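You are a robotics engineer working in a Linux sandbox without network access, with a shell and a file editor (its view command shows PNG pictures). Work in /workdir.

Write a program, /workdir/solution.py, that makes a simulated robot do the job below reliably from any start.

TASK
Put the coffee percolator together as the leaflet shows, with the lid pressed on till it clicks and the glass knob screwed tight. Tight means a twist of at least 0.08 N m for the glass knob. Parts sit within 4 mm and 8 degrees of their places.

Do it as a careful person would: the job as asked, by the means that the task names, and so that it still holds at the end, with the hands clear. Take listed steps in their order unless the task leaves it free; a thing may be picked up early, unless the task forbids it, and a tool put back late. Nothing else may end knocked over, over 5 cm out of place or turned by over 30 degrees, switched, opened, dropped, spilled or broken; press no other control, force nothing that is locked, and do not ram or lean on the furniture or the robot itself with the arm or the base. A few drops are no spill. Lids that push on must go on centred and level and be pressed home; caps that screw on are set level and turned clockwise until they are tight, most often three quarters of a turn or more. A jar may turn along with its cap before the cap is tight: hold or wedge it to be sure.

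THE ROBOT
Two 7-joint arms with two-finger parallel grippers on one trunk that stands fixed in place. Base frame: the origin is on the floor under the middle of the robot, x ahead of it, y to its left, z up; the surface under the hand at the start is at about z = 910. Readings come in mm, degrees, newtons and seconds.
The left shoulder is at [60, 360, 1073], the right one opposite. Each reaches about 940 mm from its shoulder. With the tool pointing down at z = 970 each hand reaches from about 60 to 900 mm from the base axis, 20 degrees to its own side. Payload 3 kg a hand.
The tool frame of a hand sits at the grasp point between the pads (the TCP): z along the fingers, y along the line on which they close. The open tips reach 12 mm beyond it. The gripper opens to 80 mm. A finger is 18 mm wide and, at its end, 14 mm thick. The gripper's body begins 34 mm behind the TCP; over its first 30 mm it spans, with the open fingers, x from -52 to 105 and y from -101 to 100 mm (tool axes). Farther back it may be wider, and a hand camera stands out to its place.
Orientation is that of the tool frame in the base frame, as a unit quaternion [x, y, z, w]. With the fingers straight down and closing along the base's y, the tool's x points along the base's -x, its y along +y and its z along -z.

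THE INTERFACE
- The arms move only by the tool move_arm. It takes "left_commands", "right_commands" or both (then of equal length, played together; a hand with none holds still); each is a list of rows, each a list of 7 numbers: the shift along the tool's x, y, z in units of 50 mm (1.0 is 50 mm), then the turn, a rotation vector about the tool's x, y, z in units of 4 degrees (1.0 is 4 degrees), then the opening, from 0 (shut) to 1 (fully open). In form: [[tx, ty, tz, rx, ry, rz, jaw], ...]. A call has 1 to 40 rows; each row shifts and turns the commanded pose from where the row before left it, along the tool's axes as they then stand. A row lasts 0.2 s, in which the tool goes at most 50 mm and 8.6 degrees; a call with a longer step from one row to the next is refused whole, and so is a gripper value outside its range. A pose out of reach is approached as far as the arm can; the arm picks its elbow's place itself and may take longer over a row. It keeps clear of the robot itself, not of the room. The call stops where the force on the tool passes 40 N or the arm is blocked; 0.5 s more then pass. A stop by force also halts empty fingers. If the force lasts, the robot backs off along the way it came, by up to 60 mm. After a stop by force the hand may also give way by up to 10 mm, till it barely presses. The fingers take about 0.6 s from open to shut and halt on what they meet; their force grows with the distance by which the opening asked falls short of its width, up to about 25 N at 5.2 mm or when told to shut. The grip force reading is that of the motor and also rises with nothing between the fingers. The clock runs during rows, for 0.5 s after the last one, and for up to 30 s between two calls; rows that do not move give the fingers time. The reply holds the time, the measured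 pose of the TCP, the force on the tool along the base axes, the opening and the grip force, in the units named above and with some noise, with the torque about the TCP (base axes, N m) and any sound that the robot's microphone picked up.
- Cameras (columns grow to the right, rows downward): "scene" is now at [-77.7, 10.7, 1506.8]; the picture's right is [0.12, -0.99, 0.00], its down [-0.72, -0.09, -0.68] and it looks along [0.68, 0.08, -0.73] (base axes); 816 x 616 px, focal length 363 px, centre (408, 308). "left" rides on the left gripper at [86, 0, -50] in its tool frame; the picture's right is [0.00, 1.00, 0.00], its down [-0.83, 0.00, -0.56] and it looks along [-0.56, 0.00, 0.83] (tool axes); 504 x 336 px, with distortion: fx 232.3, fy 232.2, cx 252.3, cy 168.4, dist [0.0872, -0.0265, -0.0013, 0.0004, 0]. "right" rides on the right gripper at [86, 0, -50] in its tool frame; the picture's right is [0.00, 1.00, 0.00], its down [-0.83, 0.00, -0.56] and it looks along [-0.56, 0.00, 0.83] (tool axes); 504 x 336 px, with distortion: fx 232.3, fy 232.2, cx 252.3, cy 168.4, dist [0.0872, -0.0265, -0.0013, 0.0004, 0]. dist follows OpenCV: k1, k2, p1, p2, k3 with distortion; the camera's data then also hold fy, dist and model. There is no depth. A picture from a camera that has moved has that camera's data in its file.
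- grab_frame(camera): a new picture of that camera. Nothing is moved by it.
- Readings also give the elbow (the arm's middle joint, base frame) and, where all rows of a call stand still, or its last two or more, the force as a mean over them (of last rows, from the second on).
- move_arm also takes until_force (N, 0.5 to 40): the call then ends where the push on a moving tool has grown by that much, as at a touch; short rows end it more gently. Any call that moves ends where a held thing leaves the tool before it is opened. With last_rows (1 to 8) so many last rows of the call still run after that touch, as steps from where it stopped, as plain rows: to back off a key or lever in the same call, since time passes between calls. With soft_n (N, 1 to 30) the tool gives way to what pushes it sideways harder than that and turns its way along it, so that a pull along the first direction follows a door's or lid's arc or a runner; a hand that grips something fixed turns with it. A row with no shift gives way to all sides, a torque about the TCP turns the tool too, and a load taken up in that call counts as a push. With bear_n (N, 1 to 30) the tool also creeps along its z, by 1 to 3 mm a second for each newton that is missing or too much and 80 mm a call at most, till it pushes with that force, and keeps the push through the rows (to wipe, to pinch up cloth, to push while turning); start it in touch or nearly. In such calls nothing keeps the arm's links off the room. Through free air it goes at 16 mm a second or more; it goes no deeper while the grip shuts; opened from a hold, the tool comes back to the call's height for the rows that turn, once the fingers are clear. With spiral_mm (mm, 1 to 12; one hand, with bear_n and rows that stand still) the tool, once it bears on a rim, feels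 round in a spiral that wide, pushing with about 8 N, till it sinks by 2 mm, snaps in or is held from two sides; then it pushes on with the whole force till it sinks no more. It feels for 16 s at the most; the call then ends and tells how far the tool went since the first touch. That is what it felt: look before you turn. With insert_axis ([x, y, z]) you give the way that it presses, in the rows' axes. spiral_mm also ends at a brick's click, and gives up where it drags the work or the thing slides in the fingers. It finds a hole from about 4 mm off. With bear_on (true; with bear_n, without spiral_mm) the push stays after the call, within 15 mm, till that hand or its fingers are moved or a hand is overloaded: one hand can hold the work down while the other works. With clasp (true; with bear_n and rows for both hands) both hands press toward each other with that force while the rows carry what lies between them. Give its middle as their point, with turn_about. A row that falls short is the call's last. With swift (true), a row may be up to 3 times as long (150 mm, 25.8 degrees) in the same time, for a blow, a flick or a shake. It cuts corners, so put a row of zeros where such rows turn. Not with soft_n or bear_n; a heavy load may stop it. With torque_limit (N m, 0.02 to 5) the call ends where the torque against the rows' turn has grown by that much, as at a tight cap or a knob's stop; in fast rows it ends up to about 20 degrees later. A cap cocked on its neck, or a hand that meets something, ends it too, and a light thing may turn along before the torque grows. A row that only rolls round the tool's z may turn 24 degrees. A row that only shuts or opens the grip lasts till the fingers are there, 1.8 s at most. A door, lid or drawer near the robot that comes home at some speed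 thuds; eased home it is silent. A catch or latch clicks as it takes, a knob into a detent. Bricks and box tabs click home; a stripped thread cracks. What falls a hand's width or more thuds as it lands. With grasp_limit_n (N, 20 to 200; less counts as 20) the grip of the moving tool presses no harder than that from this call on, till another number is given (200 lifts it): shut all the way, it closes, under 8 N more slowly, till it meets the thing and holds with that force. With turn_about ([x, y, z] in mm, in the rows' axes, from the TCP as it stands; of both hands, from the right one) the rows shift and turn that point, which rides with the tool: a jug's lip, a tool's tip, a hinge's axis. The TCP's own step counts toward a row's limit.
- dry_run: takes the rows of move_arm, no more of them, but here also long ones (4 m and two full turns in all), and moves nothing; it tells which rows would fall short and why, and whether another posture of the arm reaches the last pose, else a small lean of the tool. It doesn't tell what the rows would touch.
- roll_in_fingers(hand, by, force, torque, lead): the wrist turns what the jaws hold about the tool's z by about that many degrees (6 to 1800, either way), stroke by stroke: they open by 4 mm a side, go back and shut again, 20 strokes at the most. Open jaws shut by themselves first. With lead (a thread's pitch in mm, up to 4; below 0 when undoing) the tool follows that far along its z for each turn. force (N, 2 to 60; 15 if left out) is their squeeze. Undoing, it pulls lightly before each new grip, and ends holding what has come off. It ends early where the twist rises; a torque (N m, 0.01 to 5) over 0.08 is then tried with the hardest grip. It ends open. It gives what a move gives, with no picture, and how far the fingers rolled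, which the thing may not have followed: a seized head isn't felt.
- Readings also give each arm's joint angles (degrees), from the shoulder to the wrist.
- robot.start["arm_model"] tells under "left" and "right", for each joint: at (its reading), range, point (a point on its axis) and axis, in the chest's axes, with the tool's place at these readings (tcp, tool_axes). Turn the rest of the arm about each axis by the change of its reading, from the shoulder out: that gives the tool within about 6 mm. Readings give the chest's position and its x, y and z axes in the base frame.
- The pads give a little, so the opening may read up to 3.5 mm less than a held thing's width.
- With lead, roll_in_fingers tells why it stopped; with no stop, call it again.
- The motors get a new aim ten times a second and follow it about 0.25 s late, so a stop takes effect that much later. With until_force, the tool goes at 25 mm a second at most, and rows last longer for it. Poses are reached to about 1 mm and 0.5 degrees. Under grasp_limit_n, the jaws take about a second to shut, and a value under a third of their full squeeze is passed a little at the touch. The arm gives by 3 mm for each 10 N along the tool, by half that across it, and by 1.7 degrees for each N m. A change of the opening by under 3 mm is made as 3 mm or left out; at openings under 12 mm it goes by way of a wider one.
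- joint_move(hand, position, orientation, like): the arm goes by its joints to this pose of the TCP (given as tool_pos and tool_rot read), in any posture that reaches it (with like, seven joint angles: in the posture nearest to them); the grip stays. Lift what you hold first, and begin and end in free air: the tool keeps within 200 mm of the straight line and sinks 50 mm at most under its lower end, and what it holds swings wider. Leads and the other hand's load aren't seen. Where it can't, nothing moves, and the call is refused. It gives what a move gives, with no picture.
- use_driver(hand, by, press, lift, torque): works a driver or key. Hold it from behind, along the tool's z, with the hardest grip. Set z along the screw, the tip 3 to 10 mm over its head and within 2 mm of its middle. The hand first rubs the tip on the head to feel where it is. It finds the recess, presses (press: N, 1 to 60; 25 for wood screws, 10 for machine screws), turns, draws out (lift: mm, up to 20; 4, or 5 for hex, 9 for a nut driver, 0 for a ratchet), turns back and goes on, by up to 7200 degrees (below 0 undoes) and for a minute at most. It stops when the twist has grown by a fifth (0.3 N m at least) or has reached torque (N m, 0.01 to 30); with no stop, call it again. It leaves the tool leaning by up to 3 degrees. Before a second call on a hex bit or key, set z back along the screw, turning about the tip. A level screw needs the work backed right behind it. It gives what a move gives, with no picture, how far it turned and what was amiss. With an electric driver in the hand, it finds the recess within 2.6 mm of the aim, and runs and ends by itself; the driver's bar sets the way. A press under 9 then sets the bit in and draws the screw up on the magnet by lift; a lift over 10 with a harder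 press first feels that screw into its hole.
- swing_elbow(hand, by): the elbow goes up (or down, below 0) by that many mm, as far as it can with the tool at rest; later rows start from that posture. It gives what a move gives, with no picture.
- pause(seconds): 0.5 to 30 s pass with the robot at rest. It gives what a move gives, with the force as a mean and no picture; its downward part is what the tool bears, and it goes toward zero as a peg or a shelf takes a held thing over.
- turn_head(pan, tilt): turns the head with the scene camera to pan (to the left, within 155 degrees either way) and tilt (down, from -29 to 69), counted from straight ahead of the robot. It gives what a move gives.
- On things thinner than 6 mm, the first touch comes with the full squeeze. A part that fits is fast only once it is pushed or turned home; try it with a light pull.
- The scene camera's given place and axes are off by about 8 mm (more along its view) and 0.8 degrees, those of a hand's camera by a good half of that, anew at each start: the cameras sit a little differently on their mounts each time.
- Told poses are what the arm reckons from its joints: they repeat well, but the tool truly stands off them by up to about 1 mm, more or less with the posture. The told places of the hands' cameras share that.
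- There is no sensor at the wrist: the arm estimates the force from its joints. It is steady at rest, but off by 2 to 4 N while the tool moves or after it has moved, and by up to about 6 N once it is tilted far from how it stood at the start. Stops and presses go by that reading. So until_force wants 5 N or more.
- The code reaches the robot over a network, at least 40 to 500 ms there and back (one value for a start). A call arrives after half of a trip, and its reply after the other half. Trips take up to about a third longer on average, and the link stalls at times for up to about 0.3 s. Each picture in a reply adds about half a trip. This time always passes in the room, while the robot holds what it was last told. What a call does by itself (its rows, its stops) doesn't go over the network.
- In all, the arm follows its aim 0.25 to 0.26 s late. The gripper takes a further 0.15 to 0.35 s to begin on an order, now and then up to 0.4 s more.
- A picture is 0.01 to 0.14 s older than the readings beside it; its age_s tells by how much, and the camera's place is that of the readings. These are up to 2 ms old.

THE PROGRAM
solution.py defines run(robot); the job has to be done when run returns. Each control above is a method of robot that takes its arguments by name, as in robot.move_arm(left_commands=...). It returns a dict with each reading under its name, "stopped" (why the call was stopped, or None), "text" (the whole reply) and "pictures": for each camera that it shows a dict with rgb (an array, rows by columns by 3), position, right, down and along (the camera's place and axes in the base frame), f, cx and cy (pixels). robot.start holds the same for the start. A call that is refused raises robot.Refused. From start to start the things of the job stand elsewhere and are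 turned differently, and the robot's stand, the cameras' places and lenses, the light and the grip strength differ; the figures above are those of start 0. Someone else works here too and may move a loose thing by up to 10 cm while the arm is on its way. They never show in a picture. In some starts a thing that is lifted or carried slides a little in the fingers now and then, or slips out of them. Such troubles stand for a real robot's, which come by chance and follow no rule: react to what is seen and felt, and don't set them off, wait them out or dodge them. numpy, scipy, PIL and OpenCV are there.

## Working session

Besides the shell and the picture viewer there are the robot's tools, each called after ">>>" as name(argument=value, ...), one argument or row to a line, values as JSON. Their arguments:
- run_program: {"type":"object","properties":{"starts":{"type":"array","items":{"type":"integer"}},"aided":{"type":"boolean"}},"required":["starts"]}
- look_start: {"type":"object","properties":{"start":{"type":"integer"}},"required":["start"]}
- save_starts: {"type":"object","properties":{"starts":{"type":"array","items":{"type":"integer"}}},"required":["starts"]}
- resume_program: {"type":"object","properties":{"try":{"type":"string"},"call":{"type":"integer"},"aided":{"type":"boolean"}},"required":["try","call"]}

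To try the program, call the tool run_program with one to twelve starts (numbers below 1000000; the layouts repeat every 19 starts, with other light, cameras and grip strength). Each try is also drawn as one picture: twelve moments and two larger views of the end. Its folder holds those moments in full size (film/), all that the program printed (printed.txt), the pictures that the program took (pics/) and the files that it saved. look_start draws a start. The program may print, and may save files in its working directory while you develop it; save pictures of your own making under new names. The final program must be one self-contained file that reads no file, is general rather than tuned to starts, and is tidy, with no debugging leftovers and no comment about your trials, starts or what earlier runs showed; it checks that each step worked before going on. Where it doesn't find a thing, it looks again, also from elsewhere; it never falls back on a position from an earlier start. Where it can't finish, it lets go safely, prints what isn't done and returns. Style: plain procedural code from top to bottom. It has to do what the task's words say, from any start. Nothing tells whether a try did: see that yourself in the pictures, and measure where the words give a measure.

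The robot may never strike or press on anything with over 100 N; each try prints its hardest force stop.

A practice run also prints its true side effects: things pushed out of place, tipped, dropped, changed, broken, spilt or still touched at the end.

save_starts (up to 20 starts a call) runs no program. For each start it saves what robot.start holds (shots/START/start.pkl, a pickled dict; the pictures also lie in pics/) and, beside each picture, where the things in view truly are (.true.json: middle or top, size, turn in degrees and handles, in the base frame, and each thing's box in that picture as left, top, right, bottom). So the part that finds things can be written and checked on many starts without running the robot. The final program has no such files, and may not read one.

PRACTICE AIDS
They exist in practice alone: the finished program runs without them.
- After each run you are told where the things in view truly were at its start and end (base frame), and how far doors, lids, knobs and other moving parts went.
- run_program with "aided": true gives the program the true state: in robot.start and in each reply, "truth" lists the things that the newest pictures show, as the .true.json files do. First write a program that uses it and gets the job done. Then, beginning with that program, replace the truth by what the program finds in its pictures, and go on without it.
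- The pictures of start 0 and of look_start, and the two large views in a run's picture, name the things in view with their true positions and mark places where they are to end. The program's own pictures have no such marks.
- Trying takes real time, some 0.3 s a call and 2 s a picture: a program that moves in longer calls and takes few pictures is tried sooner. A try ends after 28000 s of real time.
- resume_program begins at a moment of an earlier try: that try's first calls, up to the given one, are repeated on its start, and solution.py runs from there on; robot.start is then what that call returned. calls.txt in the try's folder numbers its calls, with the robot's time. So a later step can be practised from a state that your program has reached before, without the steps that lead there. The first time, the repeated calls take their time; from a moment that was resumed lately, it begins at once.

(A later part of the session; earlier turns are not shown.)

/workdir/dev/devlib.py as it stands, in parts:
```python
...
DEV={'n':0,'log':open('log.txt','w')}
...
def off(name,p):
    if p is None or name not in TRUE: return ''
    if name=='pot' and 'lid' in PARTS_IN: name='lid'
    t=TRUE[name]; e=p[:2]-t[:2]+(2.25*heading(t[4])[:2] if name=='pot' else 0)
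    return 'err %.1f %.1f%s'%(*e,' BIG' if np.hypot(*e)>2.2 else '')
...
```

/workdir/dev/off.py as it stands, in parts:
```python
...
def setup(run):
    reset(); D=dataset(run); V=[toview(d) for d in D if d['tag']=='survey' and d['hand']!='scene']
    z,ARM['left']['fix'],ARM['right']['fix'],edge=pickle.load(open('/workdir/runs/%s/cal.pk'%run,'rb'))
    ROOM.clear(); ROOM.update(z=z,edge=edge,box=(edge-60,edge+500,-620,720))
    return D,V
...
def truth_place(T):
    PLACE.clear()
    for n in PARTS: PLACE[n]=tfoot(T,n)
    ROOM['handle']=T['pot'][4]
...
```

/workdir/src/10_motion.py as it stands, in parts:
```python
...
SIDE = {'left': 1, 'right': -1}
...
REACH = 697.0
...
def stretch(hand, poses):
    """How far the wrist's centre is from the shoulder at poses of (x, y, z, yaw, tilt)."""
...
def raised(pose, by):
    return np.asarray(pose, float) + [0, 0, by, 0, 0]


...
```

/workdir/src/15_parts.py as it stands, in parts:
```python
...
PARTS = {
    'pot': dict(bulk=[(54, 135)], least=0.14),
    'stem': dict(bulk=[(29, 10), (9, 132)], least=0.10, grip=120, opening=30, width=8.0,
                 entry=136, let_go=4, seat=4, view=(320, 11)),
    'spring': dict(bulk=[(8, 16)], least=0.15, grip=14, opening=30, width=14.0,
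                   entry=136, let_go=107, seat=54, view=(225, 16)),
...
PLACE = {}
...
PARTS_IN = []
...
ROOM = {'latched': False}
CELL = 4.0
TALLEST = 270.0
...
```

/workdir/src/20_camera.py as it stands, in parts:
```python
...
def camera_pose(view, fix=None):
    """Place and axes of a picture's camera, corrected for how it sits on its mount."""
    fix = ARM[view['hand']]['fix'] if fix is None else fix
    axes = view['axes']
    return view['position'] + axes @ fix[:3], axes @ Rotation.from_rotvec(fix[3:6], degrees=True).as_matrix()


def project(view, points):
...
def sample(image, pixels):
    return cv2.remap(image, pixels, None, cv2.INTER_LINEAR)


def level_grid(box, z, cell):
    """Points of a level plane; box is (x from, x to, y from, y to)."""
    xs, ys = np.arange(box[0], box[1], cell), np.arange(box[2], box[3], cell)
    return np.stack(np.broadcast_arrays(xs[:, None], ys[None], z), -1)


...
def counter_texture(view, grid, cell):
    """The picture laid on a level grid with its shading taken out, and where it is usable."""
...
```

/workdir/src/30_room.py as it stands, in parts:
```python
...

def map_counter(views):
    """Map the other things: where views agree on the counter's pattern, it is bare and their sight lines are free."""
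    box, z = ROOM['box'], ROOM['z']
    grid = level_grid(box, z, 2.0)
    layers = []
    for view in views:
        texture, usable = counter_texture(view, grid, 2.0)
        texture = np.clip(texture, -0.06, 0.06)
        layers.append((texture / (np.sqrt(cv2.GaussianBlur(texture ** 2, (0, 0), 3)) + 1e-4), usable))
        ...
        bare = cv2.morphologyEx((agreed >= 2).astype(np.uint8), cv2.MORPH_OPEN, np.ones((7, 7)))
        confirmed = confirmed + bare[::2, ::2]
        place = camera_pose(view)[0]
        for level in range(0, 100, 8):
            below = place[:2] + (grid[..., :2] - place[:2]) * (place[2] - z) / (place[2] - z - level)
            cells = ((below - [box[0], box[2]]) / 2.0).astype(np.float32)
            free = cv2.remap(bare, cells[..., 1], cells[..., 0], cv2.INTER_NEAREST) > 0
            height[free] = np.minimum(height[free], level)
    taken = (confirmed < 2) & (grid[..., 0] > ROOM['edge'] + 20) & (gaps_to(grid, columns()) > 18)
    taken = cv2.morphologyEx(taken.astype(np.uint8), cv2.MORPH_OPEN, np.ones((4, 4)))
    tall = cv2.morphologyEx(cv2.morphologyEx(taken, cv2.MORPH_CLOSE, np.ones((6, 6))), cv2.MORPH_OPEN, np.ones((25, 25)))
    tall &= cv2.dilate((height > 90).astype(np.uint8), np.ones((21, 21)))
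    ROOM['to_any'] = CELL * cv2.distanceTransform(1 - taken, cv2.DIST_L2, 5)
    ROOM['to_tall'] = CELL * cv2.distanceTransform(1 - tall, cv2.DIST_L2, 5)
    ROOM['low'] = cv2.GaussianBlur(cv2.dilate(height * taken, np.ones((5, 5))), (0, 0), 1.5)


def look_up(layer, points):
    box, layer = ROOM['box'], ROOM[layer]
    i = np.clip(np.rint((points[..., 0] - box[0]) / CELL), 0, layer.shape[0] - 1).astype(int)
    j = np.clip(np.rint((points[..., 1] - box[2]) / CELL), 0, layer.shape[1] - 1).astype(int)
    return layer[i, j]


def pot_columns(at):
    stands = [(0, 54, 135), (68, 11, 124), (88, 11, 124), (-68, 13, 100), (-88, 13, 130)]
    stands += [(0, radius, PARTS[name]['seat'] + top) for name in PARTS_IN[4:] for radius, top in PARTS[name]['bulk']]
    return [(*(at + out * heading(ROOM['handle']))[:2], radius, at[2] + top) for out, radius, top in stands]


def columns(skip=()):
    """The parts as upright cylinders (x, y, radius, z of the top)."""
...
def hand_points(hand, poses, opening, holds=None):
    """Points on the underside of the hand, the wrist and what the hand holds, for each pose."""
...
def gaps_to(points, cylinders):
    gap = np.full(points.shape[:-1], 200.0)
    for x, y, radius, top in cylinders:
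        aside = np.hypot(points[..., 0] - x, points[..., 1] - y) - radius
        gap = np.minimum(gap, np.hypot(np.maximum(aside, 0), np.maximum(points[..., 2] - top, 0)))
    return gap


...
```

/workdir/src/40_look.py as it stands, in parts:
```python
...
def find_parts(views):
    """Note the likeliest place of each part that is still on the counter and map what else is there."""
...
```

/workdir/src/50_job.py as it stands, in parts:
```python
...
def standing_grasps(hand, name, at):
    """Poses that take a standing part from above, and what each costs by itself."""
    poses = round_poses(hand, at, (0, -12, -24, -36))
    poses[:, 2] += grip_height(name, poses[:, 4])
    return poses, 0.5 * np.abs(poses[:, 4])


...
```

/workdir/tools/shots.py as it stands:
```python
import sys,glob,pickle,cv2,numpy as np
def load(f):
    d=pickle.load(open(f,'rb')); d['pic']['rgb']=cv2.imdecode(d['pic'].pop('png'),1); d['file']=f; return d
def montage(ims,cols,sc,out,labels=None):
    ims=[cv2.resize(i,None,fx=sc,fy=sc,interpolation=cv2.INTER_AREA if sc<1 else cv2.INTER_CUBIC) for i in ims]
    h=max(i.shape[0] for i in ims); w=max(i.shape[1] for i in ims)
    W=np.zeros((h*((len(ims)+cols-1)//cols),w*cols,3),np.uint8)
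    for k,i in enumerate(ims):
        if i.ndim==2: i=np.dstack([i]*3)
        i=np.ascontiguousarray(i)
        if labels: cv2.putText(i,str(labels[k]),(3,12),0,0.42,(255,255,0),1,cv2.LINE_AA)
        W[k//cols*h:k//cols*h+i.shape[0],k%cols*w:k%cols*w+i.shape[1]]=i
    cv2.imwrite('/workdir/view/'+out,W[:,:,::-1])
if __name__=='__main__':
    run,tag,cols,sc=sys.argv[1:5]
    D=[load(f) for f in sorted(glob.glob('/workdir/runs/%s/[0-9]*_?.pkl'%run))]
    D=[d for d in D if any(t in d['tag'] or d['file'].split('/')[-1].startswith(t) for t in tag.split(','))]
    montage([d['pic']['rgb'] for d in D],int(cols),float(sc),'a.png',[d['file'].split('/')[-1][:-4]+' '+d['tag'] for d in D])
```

>>> run_program(
  starts=[110,111,112,113,114,115,116,117],
  aided=true,
)

```text
start 110: the program ran to its end; ended at 289 s after 114 calls; force stops 0; side effects: none; picture: runs/036_start110/film.png
truly, at the start (base frame, mm): percolator pot middle [757.0, 144.0, 977.0], turned -92.0 degrees; pump stem middle [785.0, 308.0, 976.0], turned 115.0 degrees; coffee basket middle [803.0, 442.0, 933.0], turned -172.0 degrees; spreader plate middle [753.0, -46.0, 918.0], turned 150.0 degrees; percolator lid middle [724.0, -256.0, 925.0], turned 174.0 degrees; glass knob middle [632.0, 47.0, 925.0], turned 12.0 degrees
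truly, at the end (base frame, mm): percolator pot middle [645.0, 331.0, 977.0], turned -93.0 degrees; pump stem middle [647.0, 334.0, 980.0], turned -112.0 degrees; coffee basket middle [803.0, 442.0, 933.0], turned -172.0 degrees; spreader plate middle [753.0, -46.0, 918.0], turned 150.0 degrees; percolator lid middle [724.0, -256.0, 925.0], turned 174.0 degrees; glass knob middle [632.0, 47.0, 925.0], turned 12.0 degrees
truly, parts that move: saturday lid of the morning pill organizer turns from 0 (shut) to 110 (open) degrees: -0 at the start, -0 to -0 on the way, -0 at the end; friday lid of the morning pill organizer turns from 0 (shut) to 110 (open) degrees: -0 at the start, -0 to -0 on the way, -0 at the end; thursday lid of the morning pill organizer turns from 0 (shut) to 110 (open) degrees: -0 at the start, -0 to -0 on the way, -0 at the end; wednesday lid of the morning pill organizer turns from 0 (shut) to 110 (open) degrees: -0 at the start, -0 to -0 on the way, -0 at the end; tuesday lid of the morning pill organizer turns from 0 (shut) to 110 (open) degrees: -0 at the start, -0 to -0 on the way, -0 at the end; sunday lid of the morning pill organizer turns from 0 (shut) to 110 (open) degrees: -0 at the start, -0 to -0 on the way, -0 at the end; monday lid of the morning pill organizer turns from 0 (shut) to 110 (open) degrees: -0 at the start, -0 to -0 on the way, -0 at the end; thermometer button slides from 0 (shut) to 4 (open) mm: -0 at the start, -0 to -0 on the way, -0 at the end
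Not done: no hand gets at the spring - in the pot so far: stem

start 111: the program ran to its end; ended at 275 s after 107 calls; force stops 0; side effects: none; picture: runs/036_start111/film.png
truly, at the start (base frame, mm): percolator pot middle [715.0, -42.0, 977.0], turned -171.0 degrees; pump stem middle [676.0, 95.0, 976.0], turned 98.0 degrees; basket spring middle [834.0, 70.0, 918.0], turned -128.0 degrees; coffee basket middle [728.0, 224.0, 933.0], turned -169.0 degrees; spreader plate middle [708.0, -201.0, 918.0], turned 172.0 degrees; percolator lid middle [736.0, -381.0, 925.0], turned 86.0 degrees; glass knob middle [738.0, -286.0, 925.0], turned -95.0 degrees; monday lid of the morning pill organizer middle [895.0, 192.0, 936.0], turned to -0.0 degrees (shut 0.0, open 110.0); tuesday lid of the morning pill organizer middle [895.0, 156.0, 936.0], turned to -0.0 degrees (shut 0.0, open 110.0); sunday lid of the morning pill organizer middle [895.0, 228.0, 936.0], turned to -0.0 degrees (shut 0.0, open 110.0); wednesday lid of the morning pill organizer middle [895.0, 120.0, 936.0], turned to -0.0 degrees (shut 0.0, open 110.0); thursday lid of the morning pill organizer middle [895.0, 84.0, 936.0], turned to -0.0 degrees (shut 0.0, open 110.0); morning pill organizer middle [900.0, 120.0, 922.0], turned -90.0 degrees; friday lid of the morning pill organizer middle [895.0, 48.0, 936.0], turned to -0.0 degrees (shut 0.0, open 110.0); saturday lid of the morning pill organizer middle [895.0, 12.0, 936.0], turned to -0.0 degrees (shut 0.0, open 110.0); teaspoon middle [900.0, 401.0, 914.0], turned -80.0 degrees
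truly, at the end (base frame, mm): percolator pot middle [648.0, -70.0, 977.0], turned -171.0 degrees; pump stem middle [651.0, -69.0, 980.0], turned 132.0 degrees; coffee basket middle [728.0, 224.0, 933.0], turned -169.0 degrees; spreader plate middle [708.0, -201.0, 918.0], turned 172.0 degrees; percolator lid middle [736.0, -381.0, 925.0], turned 86.0 degrees; glass knob middle [738.0, -286.0, 925.0], turned -95.0 degrees
truly, parts that move: monday lid of the morning pill organizer turns from 0 (shut) to 110 (open) degrees: -0 at the start, -0 to -0 on the way, -0 at the end; tuesday lid of the morning pill organizer turns from 0 (shut) to 110 (open) degrees: -0 at the start, -0 to -0 on the way, -0 at the end; sunday lid of the morning pill organizer turns from 0 (shut) to 110 (open) degrees: -0 at the start, -0 to -0 on the way, -0 at the end; wednesday lid of the morning pill organizer turns from 0 (shut) to 110 (open) degrees: -0 at the start, -0 to -0 on the way, -0 at the end; thursday lid of the morning pill organizer turns from 0 (shut) to 110 (open) degrees: -0 at the start, -0 to -0 on the way, -0 at the end; friday lid of the morning pill organizer turns from 0 (shut) to 110 (open) degrees: -0 at the start, -0 to -0 on the way, -0 at the end; saturday lid of the morning pill organizer turns from 0 (shut) to 110 (open) degrees: -0 at the start, -0 to -0 on the way, -0 at the end; mixer whisk turns from 0 (shut) to 360 (open) degrees: -0 at the start, -0 to -0 on the way, -0 at the end
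Not done: no hand gets at the spring - in the pot so far: stem

start 112: the program ran to its end; ended at 434 s after 204 calls; force stops 0; side effects: none; picture: runs/036_start112/film.png
truly, at the start (base frame, mm): percolator pot middle [737.0, 112.0, 977.0], turned -87.0 degrees; pump stem middle [616.0, 130.0, 976.0], turned -21.0 degrees; basket spring middle [650.0, 2.0, 918.0], turned -123.0 degrees; coffee basket middle [693.0, 314.0, 933.0], turned -27.0 degrees; spreader plate middle [757.0, -98.0, 918.0], turned -100.0 degrees; percolator lid middle [708.0, -248.0, 925.0], turned 139.0 degrees; glass knob middle [582.0, -271.0, 925.0], turned -46.0 degrees; monday lid of the morning pill organizer middle [845.0, 292.0, 936.0], turned to -0.0 degrees (shut 0.0, open 110.0); sunday lid of the morning pill organizer middle [845.0, 328.0, 936.0], turned to -0.0 degrees (shut 0.0, open 110.0); tuesday lid of the morning pill organizer middle [845.0, 256.0, 936.0], turned to -0.0 degrees (shut 0.0, open 110.0); wednesday lid of the morning pill organizer middle [845.0, 220.0, 936.0], turned to -0.0 degrees (shut 0.0, open 110.0); thursday lid of the morning pill organizer middle [845.0, 184.0, 936.0], turned to -0.0 degrees (shut 0.0, open 110.0); morning pill organizer middle [850.0, 220.0, 922.0], turned -90.0 degrees; friday lid of the morning pill organizer middle [845.0, 148.0, 936.0], turned to -0.0 degrees (shut 0.0, open 110.0); percolator leaflet middle [686.0, 619.0, 1043.0], turned -87.0 degrees; saturday lid of the morning pill organizer middle [845.0, 112.0, 936.0], turned to -0.0 degrees (shut 0.0, open 110.0)
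truly, at the end (base frame, mm): percolator pot middle [736.0, 110.0, 977.0], turned -151.0 degrees; spreader plate middle [737.0, 111.0, 1033.0], turned 166.0 degrees; percolator lid middle [737.0, 111.0, 1054.0], turned 100.0 degrees; glass knob middle [737.0, 111.0, 1077.0], turned -81.0 degrees
truly, parts that move: monday lid of the morning pill organizer turns from 0 (shut) to 110 (open) degrees: -0 at the start, -0 to -0 on the way, -0 at the end; sunday lid of the morning pill organizer turns from 0 (shut) to 110 (open) degrees: -0 at the start, -0 to -0 on the way, -0 at the end; tuesday lid of the morning pill organizer turns from 0 (shut) to 110 (open) degrees: -0 at the start, -0 to -0 on the way, -0 at the end; wednesday lid of the morning pill organizer turns from 0 (shut) to 110 (open) degrees: -0 at the start, -0 to -0 on the way, -0 at the end; thursday lid of the morning pill organizer turns from 0 (shut) to 110 (open) degrees: -0 at the start, -0 to -0 on the way, -0 at the end; friday lid of the morning pill organizer turns from 0 (shut) to 110 (open) degrees: -0 at the start, -0 to -0 on the way, -0 at the end; saturday lid of the morning pill organizer turns from 0 (shut) to 110 (open) degrees: -0 at the start, -0 to -0 on the way, -0 at the end; thermometer button slides from 0 (shut) to 4 (open) mm: -0 at the start, -0 to -0 on the way, -0 at the end

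start 113: the program ran to its end; ended at 496 s after 200 calls; force stops 0; side effects: none; picture: runs/036_start113/film.png
truly, at the start (base frame, mm): percolator pot middle [620.0, 110.0, 977.0], turned -102.0 degrees; pump stem middle [483.0, 127.0, 976.0], turned -62.0 degrees; basket spring middle [510.0, 244.0, 918.0], turned -151.0 degrees; coffee basket middle [634.0, 310.0, 933.0], turned -149.0 degrees; spreader plate middle [515.0, -68.0, 918.0], turned -91.0 degrees; percolator lid middle [511.0, -183.0, 925.0], turned -167.0 degrees; glass knob middle [630.0, -326.0, 925.0], turned -73.0 degrees; wednesday lid of the morning pill organizer middle [745.0, 220.0, 936.0], turned to -0.0 degrees (shut 0.0, open 110.0); thursday lid of the morning pill organizer middle [745.0, 184.0, 936.0], turned to -0.0 degrees (shut 0.0, open 110.0); tuesday lid of the morning pill organizer middle [745.0, 256.0, 936.0], turned to -0.0 degrees (shut 0.0, open 110.0); friday lid of the morning pill organizer middle [745.0, 148.0, 936.0], turned to -0.0 degrees (shut 0.0, open 110.0); monday lid of the morning pill organizer middle [745.0, 292.0, 936.0], turned to -0.0 degrees (shut 0.0, open 110.0); saturday lid of the morning pill organizer middle [745.0, 112.0, 936.0], turned to -0.0 degrees (shut 0.0, open 110.0); morning pill organizer middle [750.0, 220.0, 922.0], turned -90.0 degrees; sunday lid of the morning pill organizer middle [745.0, 328.0, 936.0], turned to -0.0 degrees (shut 0.0, open 110.0); pink tablet middle [820.0, 150.0, 913.0], turned -50.0 degrees
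truly, at the end (base frame, mm): percolator pot middle [621.0, 111.0, 977.0], turned -149.0 degrees; spreader plate middle [625.0, 113.0, 1033.0], turned 3.0 degrees; percolator lid middle [623.0, 113.0, 1054.0], turned -113.0 degrees; glass knob middle [623.0, 113.0, 1077.0], turned -14.0 degrees; percolator leaflet middle [567.0, 625.0, 1043.0], turned -87.0 degrees; salad plate middle [545.0, -660.0, 921.0], turned -90.0 degrees
truly, parts that move: wednesday lid of the morning pill organizer turns from 0 (shut) to 110 (open) degrees: -0 at the start, -0 to -0 on the way, -0 at the end; thursday lid of the morning pill organizer turns from 0 (shut) to 110 (open) degrees: -0 at the start, -0 to -0 on the way, -0 at the end; tuesday lid of the morning pill organizer turns from 0 (shut) to 110 (open) degrees: -0 at the start, -0 to -0 on the way, -0 at the end; friday lid of the morning pill organizer turns from 0 (shut) to 110 (open) degrees: -0 at the start, -0 to -0 on the way, -0 at the end; monday lid of the morning pill organizer turns from 0 (shut) to 110 (open) degrees: -0 at the start, -0 to -0 on the way, -0 at the end; saturday lid of the morning pill organizer turns from 0 (shut) to 110 (open) degrees: -0 at the start, -0 to -0 on the way, -0 at the end; sunday lid of the morning pill organizer turns from 0 (shut) to 110 (open) degrees: -0 at the start, -0 to -0 on the way, -0 at the end; thermometer button slides from 0 (shut) to 4 (open) mm: -0 at the start, -0 to -0 on the way, -0 at the end

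start 114: the program ran to its end; ended at 468 s after 222 calls; force stops 0; side effects: none; picture: runs/036_start114/film.png
truly, at the start (base frame, mm): percolator pot middle [608.0, 112.0, 977.0], turned -87.0 degrees; pump stem middle [489.0, 153.0, 976.0], turned -97.0 degrees; basket spring middle [600.0, 417.0, 918.0], turned 87.0 degrees; coffee basket middle [558.0, 308.0, 933.0], turned 37.0 degrees; spreader plate middle [465.0, 24.0, 918.0], turned 37.0 degrees; percolator lid middle [631.0, -68.0, 925.0], turned -105.0 degrees; glass knob middle [526.0, -175.0, 925.0], turned -79.0 degrees; probe thermometer middle [740.0, -75.0, 920.0], turned -90.0 degrees; thermometer button middle [740.0, 14.0, 933.0], slid to -0.0 (shut 0.0, open 4.0); orange half middle [765.0, -250.0, 928.0], turned -90.0 degrees; saturday lid of the morning pill organizer middle [745.0, 162.0, 936.0], turned to -0.0 degrees (shut 0.0, open 110.0); orange half middle [780.0, -350.0, 928.0], turned -90.0 degrees; cream pitcher middle [906.0, -72.0, 960.0], turned -140.0 degrees
truly, at the end (base frame, mm): percolator pot middle [607.0, 114.0, 977.0], turned 143.0 degrees; spreader plate middle [607.0, 113.0, 1033.0], turned 54.0 degrees; percolator lid middle [609.0, 113.0, 1054.0], turned -109.0 degrees; glass knob middle [609.0, 113.0, 1077.0], turned -100.0 degrees; percolator leaflet middle [580.0, 684.0, 1043.0], turned -87.0 degrees; salad plate middle [545.0, -610.0, 921.0], turned -90.0 degrees
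truly, parts that move: thermometer button slides from 0 (shut) to 4 (open) mm: -0 at the start, -0 to -0 on the way, -0 at the end; saturday lid of the morning pill organizer turns from 0 (shut) to 110 (open) degrees: -0 at the start, -0 to -0 on the way, -0 at the end; friday lid of the morning pill organizer turns from 0 (shut) to 110 (open) degrees: -0 at the start, -0 to -0 on the way, -0 at the end; thursday lid of the morning pill organizer turns from 0 (shut) to 110 (open) degrees: -0 at the start, -0 to -0 on the way, -0 at the end; wednesday lid of the morning pill organizer turns from 0 (shut) to 110 (open) degrees: -0 at the start, -0 to -0 on the way, -0 at the end; tuesday lid of the morning pill organizer turns from 0 (shut) to 110 (open) degrees: -0 at the start, -0 to -0 on the way, -0 at the end; monday lid of the morning pill organizer turns from 0 (shut) to 110 (open) degrees: -0 at the start, -0 to -0 on the way, -0 at the end; sunday lid of the morning pill organizer turns from 0 (shut) to 110 (open) degrees: -0 at the start, -0 to -0 on the way, -0 at the end

start 115: the program ran to its end; ended at 429 s after 202 calls; force stops 0; side effects: none; picture: runs/036_start115/film.png
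truly, at the start (base frame, mm): percolator pot middle [650.0, 43.0, 977.0], turned -17.0 degrees; pump stem middle [721.0, 225.0, 976.0], turned -26.0 degrees; basket spring middle [612.0, 194.0, 918.0], turned 174.0 degrees; coffee basket middle [589.0, 293.0, 933.0], turned 40.0 degrees; spreader plate middle [693.0, -185.0, 918.0], turned -123.0 degrees; percolator lid middle [620.0, -354.0, 925.0], turned -175.0 degrees; glass knob middle [573.0, -150.0, 925.0], turned 159.0 degrees; tuesday lid of the morning pill organizer middle [795.0, 206.0, 936.0], turned to -0.0 degrees (shut 0.0, open 110.0); wednesday lid of the morning pill organizer middle [795.0, 170.0, 936.0], turned to -0.0 degrees (shut 0.0, open 110.0); monday lid of the morning pill organizer middle [795.0, 242.0, 936.0], turned to -0.0 degrees (shut 0.0, open 110.0); thursday lid of the morning pill organizer middle [795.0, 134.0, 936.0], turned to -0.0 degrees (shut 0.0, open 110.0); sunday lid of the morning pill organizer middle [795.0, 278.0, 936.0], turned to -0.0 degrees (shut 0.0, open 110.0); orange half middle [815.0, -350.0, 928.0], turned -90.0 degrees; friday lid of the morning pill organizer middle [795.0, 98.0, 936.0], turned to -0.0 degrees (shut 0.0, open 110.0); morning pill organizer middle [800.0, 170.0, 922.0], turned -90.0 degrees; saturday lid of the morning pill organizer middle [795.0, 62.0, 936.0], turned to -0.0 degrees (shut 0.0, open 110.0)
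truly, at the end (base frame, mm): percolator pot middle [648.0, 39.0, 977.0], turned -79.0 degrees; spreader plate middle [650.0, 42.0, 1033.0], turned -34.0 degrees; percolator lid middle [648.0, 41.0, 1054.0], turned -113.0 degrees; glass knob middle [648.0, 41.0, 1077.0], turned -161.0 degrees; percolator leaflet middle [635.0, 616.0, 1043.0], turned -92.0 degrees
truly, parts that move: tuesday lid of the morning pill organizer turns from 0 (shut) to 110 (open) degrees: -0 at the start, -0 to -0 on the way, -0 at the end; wednesday lid of the morning pill organizer turns from 0 (shut) to 110 (open) degrees: -0 at the start, -0 to -0 on the way, -0 at the end; monday lid of the morning pill organizer turns from 0 (shut) to 110 (open) degrees: -0 at the start, -0 to -0 on the way, -0 at the end; thursday lid of the morning pill organizer turns from 0 (shut) to 110 (open) degrees: -0 at the start, -0 to -0 on the way, -0 at the end; sunday lid of the morning pill organizer turns from 0 (shut) to 110 (open) degrees: -0 at the start, -0 to -0 on the way, -0 at the end; friday lid of the morning pill organizer turns from 0 (shut) to 110 (open) degrees: -0 at the start, -0 to -0 on the way, -0 at the end; saturday lid of the morning pill organizer turns from 0 (shut) to 110 (open) degrees: -0 at the start, -0 to -0 on the way, -0 at the end; mixer head turns from 0 (shut) to 50 (open) degrees: -0 at the start, -0 to -0 on the way, -0 at the end

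start 116: the program ran to its end; ended at 438 s after 213 calls; force stops 0; side effects: none; picture: runs/036_start116/film.png
truly, at the start (base frame, mm): percolator pot middle [765.0, 178.0, 977.0], turned -90.0 degrees; pump stem middle [800.0, 463.0, 976.0], turned 83.0 degrees; basket spring middle [687.0, 301.0, 918.0], turned 98.0 degrees; coffee basket middle [685.0, 408.0, 933.0], turned 9.0 degrees; spreader plate middle [709.0, -4.0, 918.0], turned 23.0 degrees; percolator lid middle [744.0, -164.0, 925.0], turned -130.0 degrees; glass knob middle [812.0, 7.0, 925.0], turned -42.0 degrees
truly, at the end (base frame, mm): percolator pot middle [765.0, 175.0, 977.0], turned -151.0 degrees; spreader plate middle [768.0, 175.0, 1033.0], turned 115.0 degrees; percolator lid middle [767.0, 177.0, 1054.0], turned 90.0 degrees; glass knob middle [767.0, 177.0, 1077.0], turned -51.0 degrees
truly, parts that move: saturday lid of the morning pill organizer turns from 0 (shut) to 110 (open) degrees: -0 at the start, -0 to -0 on the way, -0 at the end; friday lid of the morning pill organizer turns from 0 (shut) to 110 (open) degrees: -0 at the start, -0 to -0 on the way, -0 at the end; thermometer button slides from 0 (shut) to 4 (open) mm: -0 at the start, -0 to -0 on the way, -0 at the end; thursday lid of the morning pill organizer turns from 0 (shut) to 110 (open) degrees: -0 at the start, -0 to -0 on the way, -0 at the end; wednesday lid of the morning pill organizer turns from 0 (shut) to 110 (open) degrees: -0 at the start, -0 to -0 on the way, -0 at the end; sunday lid of the morning pill organizer turns from 0 (shut) to 110 (open) degrees: -0 at the start, -0 to -0 on the way, -0 at the end; monday lid of the morning pill organizer turns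 from 0 (shut) to 110 (open) degrees: -0 at the start, -0 to -0 on the way, -0 at the end; tuesday lid of the morning pill organizer turns from 0 (shut) to 110 (open) degrees: -0 at the start, -0 to -0 on the way, -0 at the end

start 117: the program ran to its end; ended at 503 s after 233 calls; force stops 0; side effects: none; picture: runs/036_start117/film.png
truly, at the start (base frame, mm): percolator pot middle [634.0, -3.0, 977.0], turned -102.0 degrees; pump stem middle [544.0, 162.0, 976.0], turned -34.0 degrees; basket spring middle [498.0, 75.0, 918.0], turned 40.0 degrees; coffee basket middle [566.0, 296.0, 933.0], turned 14.0 degrees; spreader plate middle [489.0, -53.0, 918.0], turned -11.0 degrees; percolator lid middle [615.0, -227.0, 925.0], turned 91.0 degrees; glass knob middle [486.0, -338.0, 925.0], turned -23.0 degrees; orange half middle [765.0, -350.0, 928.0], turned -90.0 degrees; probe thermometer middle [740.0, -175.0, 920.0], turned -90.0 degrees; orange half middle [780.0, -450.0, 928.0], turned -90.0 degrees; friday lid of the morning pill organizer middle [745.0, 98.0, 936.0], turned to -0.0 degrees (shut 0.0, open 110.0); thursday lid of the morning pill organizer middle [745.0, 134.0, 936.0], turned to -0.0 degrees (shut 0.0, open 110.0)
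truly, at the end (base frame, mm): percolator pot middle [636.0, 2.0, 977.0], turned 129.0 degrees; spreader plate middle [639.0, -1.0, 1033.0], turned 22.0 degrees; percolator lid middle [638.0, 0.0, 1054.0], turned 70.0 degrees; glass knob middle [638.0, 0.0, 1077.0], turned -33.0 degrees; percolator leaflet middle [582.0, 591.0, 1043.0], turned -95.0 degrees
truly, parts that move: friday lid of the morning pill organizer turns from 0 (shut) to 110 (open) degrees: -0 at the start, -0 to -0 on the way, -0 at the end; thursday lid of the morning pill organizer turns from 0 (shut) to 110 (open) degrees: -0 at the start, -0 to -0 on the way, -0 at the end; wednesday lid of the morning pill organizer turns from 0 (shut) to 110 (open) degrees: -0 at the start, -0 to -0 on the way, -0 at the end; tuesday lid of the morning pill organizer turns from 0 (shut) to 110 (open) degrees: -0 at the start, -0 to -0 on the way, -0 at the end; monday lid of the morning pill organizer turns from 0 (shut) to 110 (open) degrees: -0 at the start, -0 to -0 on the way, -0 at the end; saturday lid of the morning pill organizer turns from 0 (shut) to 110 (open) degrees: -0 at the start, -0 to -0 on the way, -0 at the end; sunday lid of the morning pill organizer turns from 0 (shut) to 110 (open) degrees: -0 at the start, -0 to -0 on the way, -0 at the end; mixer head turns from 0 (shut) to 50 (open) degrees: -0 at the start, -0 to -0 on the way, -0 at the end
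```

```bash
cd /workdir; for r in 036_start110 036_start111; do echo == $r; grep "^found\|^grasp\|^room\|^fallen\|LOST\|^aside\|truth.* spring\|^spot spring" runs/$r/log.txt | cut -c1-280; done
```

```text
== 036_start110
   truth 007_l spring [899.0, 77.0, 918.0, 0, -118.0] [910.0, 926.0]
found 268 {'pot': ([756.0, 146.0], 0.84), 'lid': ([725.0, -256.0], 0.73), 'basket': ([803.0, 444.0], 0.87), 'plate': ([754.0, -46.0], 0.83), 'stem': ([785.0, 308.0], 0.69), 'knob': ([632.0, 49.0], 0.95), 'spring': ([898.0, 79.0], 0.81)}
room 297 177 None
grasp stem 14 left [ 785.   308.5 1032.6   55.9  -12. ] True
room 520 195 [646. 335. 911.]
room 168 48 None
grasp spring 83 left [ 897.5   79.   928.  -183.5  -36. ] False
spot spring 0.6 [899.6  77.5 911. ] err 0.6 0.5
   truth 081_l spring [942.0, -1.0, 918.0, 0, -128.0] [910.0, 926.0]
spot spring 0.19 [940.8   1.4 911. ] err -1.2 2.4 BIG
room 1085 965 None
grasp spring 1000 None None False
found 266 {'pot': ([646.0, 334.0], 0.88), 'lid': ([725.0, -256.0], 0.74), 'basket': ([803.0, 444.0], 0.86), 'plate': ([754.0, -46.0], 0.84), 'knob': ([632.0, 49.0], 0.82), 'spring': ([736.0, -524.0], 0.5)}
fallen spring [69.4 43.9 50.  50.  41.5 50.  41.5 39.2] [ 941.5    1.1  911.2 -117.3   10.8]
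room 515 395 None
grasp spring 430 right [ 735.5 -524.   925.   -28.6    0. ] False
== 036_start111
   truth  spring [834.0, 70.0, 918.0, 0, -128.0] [910.0, 926.0]
found 188 {'pot': ([718.0, -42.0], 0.85), 'lid': ([736.0, -382.0], 0.78), 'basket': ([729.0, 224.0], 0.77), 'plate': ([706.0, -203.0], 0.73), 'stem': ([676.0, 94.0], 0.69), 'knob': ([736.0, -287.0], 0.97), 'spring': ([836.0, 70.0], 0.57)}
room 238 118 None
grasp stem 14 right [ 676.5   94.  1031.5  141.4  -12. ] True
room 746 412 [650.  -70.  909.9]
room 400 280 None
grasp spring 370 left [ 835.5   70.   926.5 -185.5  -24. ] True
found 188 {'pot': ([651.0, -71.0], 0.88), 'lid': ([736.0, -382.0], 0.78), 'basket': ([729.0, 224.0], 0.78), 'plate': ([706.0, -203.0], 0.74), 'knob': ([736.0, -288.0], 1.0), 'spring': ([807.0, 480.0], 0.44)}
fallen spring [49.5 39.4 34.9 46.7 49.5 41.5 41.5 34.9] [618.   -7.4 913.9 -60.  144.4]
room 921 801 None
grasp spring 891 right [618.   -7.4 927.1 120.   28. ] False
```

```bash
cd /workdir && for r in 112 113 114 115 116 117; do echo == $r; grep -h "^twist" runs/036_start$r/log.txt | awk '{printf "%s/%s:%.2f ",$2,$3,$4}'; echo; grep -h "^depth" runs/036_start$r/log.txt | awk '{printf "%s %s  ",$2,$3}'; echo;  grep -h "^sits\|^tip" runs/036_start$r/log.txt | awk '{printf "%s %s %s| ",$1,$2,($1=="sits"?$3:"")}'; echo; grep -h "LOST\|BIG\|left the tool\|None\|thud" runs/036_start$r/log.txt | grep -v "^room" | cut -c1-200; grep -h "^END" runs/036_start$r/log.txt | cut -c1-400; done
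```

```text
== 112
132/16:-0.07 132/16:0.00 132/22:0.54 36/22:0.40 
stem 0.0  spring -0.9  basket -0.7  plate -0.1  lid 0.7  knob 0.6  
tip 0.56 | tip 0.6 | tip 0.59 | tip 0.53 | sits basket 0.48| tip 0.53 | sits plate 0.52| sits lid 0.38| sits knob 0.33| 
spot pot 0.24 [735.5 114.6 909.5] err -1.5 1.6 BIG
END True {'pot': [736.0, 110.0, 977.0, 0, -117.0], 'stem': [737.0, 111.0, 980.0, 0, -62.0], 'spring': [738.0, 110.0, 972.0, 0, -6.0], 'basket': [737.0, 111.0, 1002.0, 0, 63.0], 'plate': [737.0, 111.0, 1033.0, 0, -160.0], 'lid': [737.0, 112.0, 1054.0, 0, 135.0], 'knob': [737.0, 112.0, 1077.0, 0, -46.0]}
== 113
132/16:0.00 132/16:-0.01 132/22:0.21 36/22:0.30 
stem -0.2  spring -0.7  basket 0.6  plate -0.2  lid 0.3  knob 0.8  
tip 0.59 | tip 0.56 | tip 0.58 | tip 0.52 | sits basket 0.47| tip 0.4 | sits plate 0.52| sits lid 0.39| sits knob 0.25| 
spot pot 0.44 [620.9 114.6 909.4] err 0.4 2.4 BIG
spot pot 0.29 [620.2 116.2 909.4] err 0.2 2.2 BIG
END True {'pot': [621.0, 111.0, 977.0, 0, -120.0], 'stem': [623.0, 115.0, 980.0, 0, 133.0], 'spring': [624.0, 114.0, 972.0, 0, 31.0], 'basket': [623.0, 115.0, 1002.0, 0, 68.0], 'plate': [623.0, 115.0, 1033.0, 0, 33.0], 'lid': [622.0, 113.0, 1054.0, 1, -80.0], 'knob': [622.0, 113.0, 1077.0, 1, 20.0]}
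== 114
132/16:-0.07 132/16:-0.07 132/22:0.36 36/22:0.10 36/22:0.23 36/22:0.24 
stem 16.0  spring 0.5  basket -0.3  plate -0.1  lid 0.6  knob 1.2  
tip 0.54 | tip 0.54 | tip 0.58 | tip 0.53 | sits basket 0.49| tip 0.44 | sits plate 0.55| sits lid 0.34| sits knob 0.23| 
END True {'pot': [606.0, 113.0, 977.0, 0, 176.0], 'stem': [607.0, 112.0, 980.0, 0, 33.0], 'spring': [607.0, 111.0, 972.0, 0, 65.0], 'basket': [607.0, 112.0, 1002.0, 0, -159.0], 'plate': [606.0, 112.0, 1033.0, 0, 87.0], 'lid': [608.0, 113.0, 1054.0, 0, -76.0], 'knob': [608.0, 113.0, 1077.0, 0, -67.0]}
== 115
132/16:0.03 132/16:0.01 132/22:0.44 36/22:0.33 
stem 0.0  spring -0.7  basket 0.7  plate 3.1  lid 2.3  knob 0.0  
tip 0.58 | tip 0.58 | tip 0.56 | tip 0.56 | sits basket 0.52| tip 0.44 | sits plate 0.54| sits lid 0.42| sits knob 0.26| 
END True {'pot': [649.0, 40.0, 977.0, 0, -50.0], 'stem': [648.0, 43.0, 980.0, 0, -165.0], 'spring': [649.0, 43.0, 972.0, 0, 46.0], 'basket': [649.0, 43.0, 1002.0, 0, 126.0], 'plate': [649.0, 44.0, 1033.0, 0, -5.0], 'lid': [647.0, 42.0, 1054.0, 0, -84.0], 'knob': [647.0, 42.0, 1077.0, 0, -132.0]}
== 116
132/16:0.02 132/16:-0.08 132/22:0.16 36/22:0.21 
stem -0.2  spring -1.2  basket -0.1  plate -0.3  lid 4.9  knob 0.9  
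tip 0.57 | tip 0.56 | tip 0.59 | tip 0.54 | sits basket 0.5| tip 0.45 | sits plate 0.53| sits lid 0.39| sits knob 0.29| 
spot lid 0.64 [ 743.4 -166.1  910. ] err -0.6 -2.1 BIG
END True {'pot': [766.0, 175.0, 977.0, 0, -117.0], 'stem': [768.0, 177.0, 980.0, 0, 24.0], 'spring': [769.0, 177.0, 972.0, 0, -34.0], 'basket': [768.0, 177.0, 1002.0, 0, -124.0], 'plate': [768.0, 177.0, 1033.0, 0, 149.0], 'lid': [766.0, 178.0, 1054.0, 0, 124.0], 'knob': [766.0, 178.0, 1077.0, 0, -17.0]}
== 117
132/16:-0.01 -72/28:-0.21 132/16:0.05 132/16:-0.03 132/22:0.28 36/22:0.32 
stem 0.0  spring 0.0  basket -0.1  plate 0.2  lid 0.3  knob 0.0  
tip 0.6 | tip 0.63 | tip 0.58 | tip 0.53 | sits basket 0.47| tip 0.26 | sits plate 0.53| sits lid 0.41| sits knob 0.26| 
spot basket 0.41 [641.1 285.6 910.6] err -11.9 1.6 BIG
spot pot 0.22 [637.8   3.  910.6] err -1.2 2.0 BIG
END True {'pot': [635.0, 2.0, 977.0, 0, 164.0], 'stem': [638.0, 1.0, 980.0, 0, 133.0], 'spring': [639.0, 1.0, 972.0, 0, -173.0], 'basket': [639.0, 0.0, 1002.0, 0, 135.0], 'plate': [639.0, 1.0, 1033.0, 0, 57.0], 'lid': [637.0, 1.0, 1054.0, 0, 105.0], 'knob': [637.0, 1.0, 1077.0, 0, 2.0]}
```

```bash
cd /workdir && cat > dev/t34.py <<'EOF'
exec(open('/workdir/dev/off.py').read())
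run,name,call=sys.argv[1:4]
D,V=setup(run); PARTS_IN[:]=[]; find_parts(V[:14])
d=load(sorted(f for f in glob.glob('/workdir/runs/%s/[0-9]*_?.pkl'%run) if int(f.split('/')[-1][:3])<=int(call))[-1]); PLACE.clear(); PLACE.update(d['PLACE']); PARTS_IN[:]=d['IN']
print(ROOM['edge'],{k:v.round() for k,v in PLACE.items()})
rows=[]
for hand in SIDE:
    poses,own=standing_grasps(hand,name,PLACE[name])
    pts=hand_points(hand,poses,PARTS[name]['opening'])
    above=pts[...,2]-ROOM['z']
    g=gaps_to(pts,columns(skip=[name,'pot'])); gp=gaps_to(pts,pot_columns(PLACE['pot']))
    tall=np.hypot(look_up('to_tall',pts),np.maximum(above-TALLEST,0)); sunk=np.maximum(look_up('low',pts)-above,0)
    st=np.maximum(stretch(hand,poses),stretch(hand,raised(poses,45)))
    for k in range(len(poses)):
        if st[k]<REACH+10: print(hand,poses[k].round(),'own %.0f st %.0f gap %.0f(%d) pot %.0f(%d) tall %.0f(%d) sunk %.0f %.0f'%(own[k],st[k],g[k].min(),g[k].argmin(),gp[k].min(),gp[k].argmin(),tall[k].min(),tall[k].argmin(),sunk[k].max(),sunk[k].sum()))
im=np.dstack([np.uint8(ROOM['to_tall']==0)*255,np.uint8(ROOM['low']*2.5),np.uint8(ROOM['to_any']==0)*160]); im=cv2.resize(im,None,fx=3,fy=3,interpolation=0)
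b=ROOM['box']
for x,y,r,t in columns(): cv2.circle(im,(int((y-b[2])*.75),int((x-b[0])*.75)),int(r*.75),(255,255,255),1)
im=im[::-1,::-1]
v=min(V[:14],key=lambda v:np.linalg.norm(project(v,PLACE[name])-[252,150]))
top=sample(v['rgb'],project(v,level_grid(b,ROOM['z'],4/3)))[::-1,::-1]
cv2.imwrite('/workdir/dev/out.png',np.vstack([im,top[:,:im.shape[1]]])[...,::-1])
EOF
python dev/t34.py 036_start111 spring 76 | cut -c1-200
```

```text
588.0 {'pot': array([650., -70., 910.]), 'lid': array([ 736., -382.,  910.]), 'basket': array([729., 224., 910.]), 'plate': array([ 706., -203.,  910.]), 'knob': array([ 736., -287.,  910.]), 'spring'
left [ 836.   70.  925. -216.  -12.] own 6 st 705 gap 90(56) pot 47(41) tall 0(16) sunk 55 438
left [ 836.   70.  925. -201.  -12.] own 6 st 704 gap 85(16) pot 42(28) tall 0(29) sunk 46 295
left [ 836.   70.  925. -186.  -12.] own 6 st 705 gap 61(16) pot 39(65) tall 0(42) sunk 42 199
left [ 836.   70.  927. -216.  -24.] own 12 st 668 gap 66(100) pot 47(41) tall 0(16) sunk 56 372
left [ 836.   70.  927. -201.  -24.] own 12 st 665 gap 67(107) pot 41(28) tall 0(42) sunk 41 163
left [ 836.   70.  927. -186.  -24.] own 12 st 668 gap 57(16) pot 30(65) tall 0(58) sunk 16 62
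left [ 836.   70.  927. -171.  -24.] own 12 st 676 gap 44(16) pot 33(65) tall 0(58) sunk 33 57
left [ 836.   70.  927. -156.  -24.] own 12 st 689 gap 48(16) pot 43(86) tall 0(58) sunk 39 143
left [ 836.   70.  927. -141.  -24.] own 12 st 706 gap 52(42) pot 28(113) tall 0(58) sunk 41 333
left [ 836.   70.  927. -216.  -36.] own 18 st 639 gap 32(107) pot 47(54) tall 0(29) sunk 55 361
left [ 836.   70.  927. -201.  -36.] own 18 st 636 gap 37(107) pot 40(28) tall 0(42) sunk 39 117
left [ 836.   70.  927. -186.  -36.] own 18 st 639 gap 51(107) pot 29(65) tall 0(58) sunk 23 34
left [ 836.   70.  927. -171.  -36.] own 18 st 649 gap 43(16) pot 17(65) tall 0(58) sunk 38 56
left [ 836.   70.  927. -156.  -36.] own 18 st 666 gap 48(16) pot 21(85) tall 0(58) sunk 29 115
left [ 836.   70.  927. -141.  -36.] own 18 st 690 gap 53(42) pot 6(114) tall 0(59) sunk 38 231
right [836.  70. 927. 224. -36.] own 18 st 698 gap 55(42) pot 0(111) tall 0(59) sunk 39 304
right [836.  70. 927. 209. -36.] own 18 st 695 gap 50(29) pot 0(112) tall 0(58) sunk 32 134
right [836.  70. 927. 194. -36.] own 18 st 698 gap 42(16) pot 0(112) tall 0(58) sunk 38 66
```

View /workdir/dev/out.png

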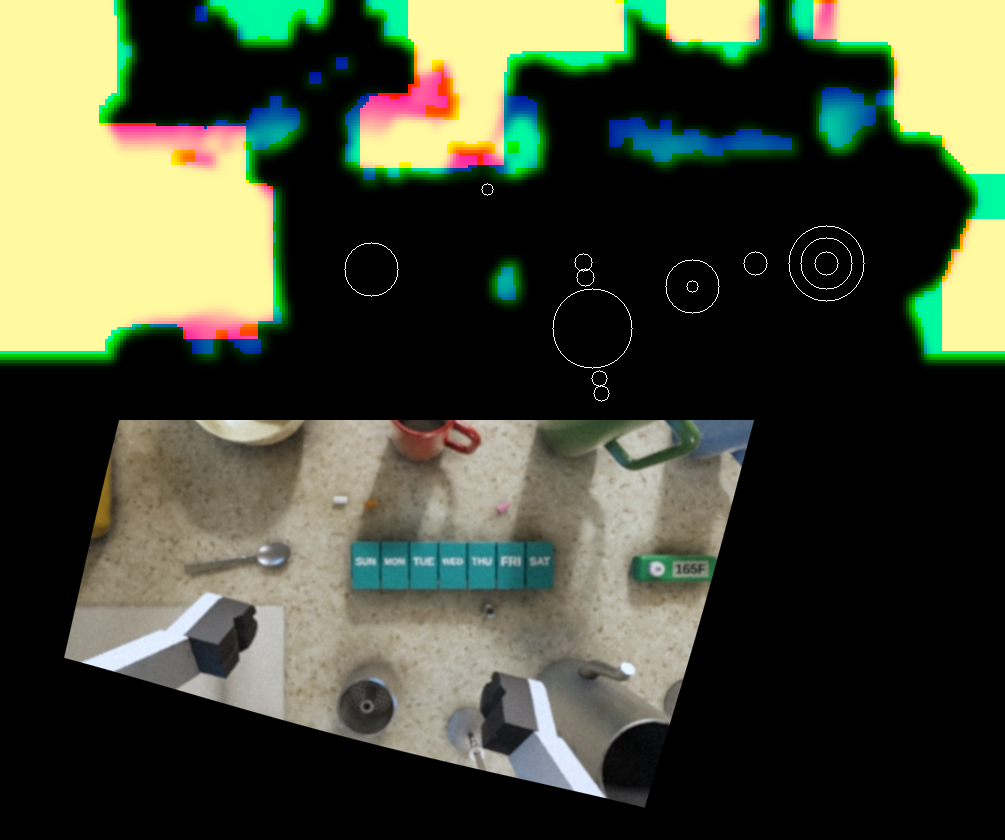

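```bash
cd /workdir && python - <<'EOF'
def cut(p,a,b,new=''):
    s=open(p).read(); i=s.index(a); j=s.index(b,i); open(p,'w').write(s[:i]+new+s[j:])
cut('src/30_room.py',"def map_counter(views):","    taken = (confirmed",'''def agreed_surface(views, z):
    """Per view: the cells of this level at which two other views show the same pattern."""
    grid = level_grid(ROOM['box'], z, CELL / 2)
    layers = []
    for view in views:
        texture, usable = counter_texture(view, grid, CELL / 2)
        texture = np.clip(texture, -0.06, 0.06)
        layers.append((texture / (np.sqrt(cv2.GaussianBlur(texture ** 2, (0, 0), 3)) + 1e-4), usable))
    votes = np.zeros((len(views),) + grid.shape[:2], np.uint8)
    for a in range(len(views)):
        for b in range(a):
            if np.linalg.norm(views[a]['position'] - views[b]['position']) > 60:
                alike = cv2.GaussianBlur(layers[a][0] * layers[b][0], (0, 0), 3) > 0.55
                votes[[a, b]] += alike & layers[a][1] & layers[b][1]
    return np.array([cv2.morphologyEx(np.uint8(agreed >= 2), cv2.MORPH_OPEN, np.ones((7, 7))) for agreed in votes])


def map_counter(views):
    """Map the other things: where views agree on a pattern, there is a surface and their sight lines are free."""
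    box, z = ROOM['box'], ROOM['z']
    grid = level_grid(box, z, CELL)
    height = np.full(grid.shape[:2], 100, np.float32)
    for top in (0, 14, 20, 26, 32, 38):
        surfaces = agreed_surface(views, z + top)
        if top == 0:
            confirmed = surfaces.sum(0)[::2, ::2]
        else:
            surfaces &= surfaces.sum(0) >= 4
        for view, surface in zip(views, surfaces):
            place = camera_pose(view)[0]
            for level in range(top, 100, 8):
                below = place[:2] + (grid[..., :2] - place[:2]) * (place[2] - z - top) / (place[2] - z - level)
                cells = np.float32((below - [box[0], box[2]]) / (CELL / 2))
                free = cv2.remap(surface, cells[..., 1], cells[..., 0], cv2.INTER_NEAREST) > 0
                height[free] = np.minimum(height[free], level)
    ROOM['height'] = height  #DEV
''')
EOF
cat > dev/t35.py <<'EOF'
exec(open('/workdir/dev/off.py').read())
tiles=[]
for run in sys.argv[1:]:
    D,V=setup(run); PARTS_IN[:]=[]; truth_place(D[13]['TRUE']); t=time.time(); map_counter(V[:14]); print(run,time.time()-t)
    im=np.dstack([np.uint8(ROOM['to_tall']==0)*255,np.uint8(ROOM['low']*2.5),np.uint8(ROOM['to_any']==0)*160]); b=ROOM['box']
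    h=cv2.applyColorMap(np.uint8(ROOM['height']*2.5),cv2.COLORMAP_JET)[...,::-1].copy()
    for x,y,r,t in columns(): cv2.circle(im,(int((y-b[2])/4),int((x-b[0])/4)),int(r/4),(255,255,255),1)
    g=level_grid(b,ROOM['z'],4.0); L=[]
    for v in V[:14]:
        p=project(v,g); c=sample(v['rgb'],p).astype(float); c[sample(v['clear'],p)<.99]=np.nan; L.append(c)
    top=np.uint8(np.nan_to_num(np.nanmedian(L,0)))
    tiles.append(np.hstack([a[::-1,::-1] for a in (top,h,im)]))
cv2.imwrite('/workdir/dev/out.png',np.vstack(tiles)[...,::-1])
EOF
python dev/t35.py 036_start110 036_start111 036_start112 036_start113 036_start114 036_start115 036_start116 2>/dev/null
```

```text
036_start110 2.83998703956604
036_start111 2.983682155609131
036_start112 3.067119598388672
036_start113 3.13891339302063
036_start114 3.111898183822632
036_start115 2.726073980331421
036_start116 2.5991108417510986
```

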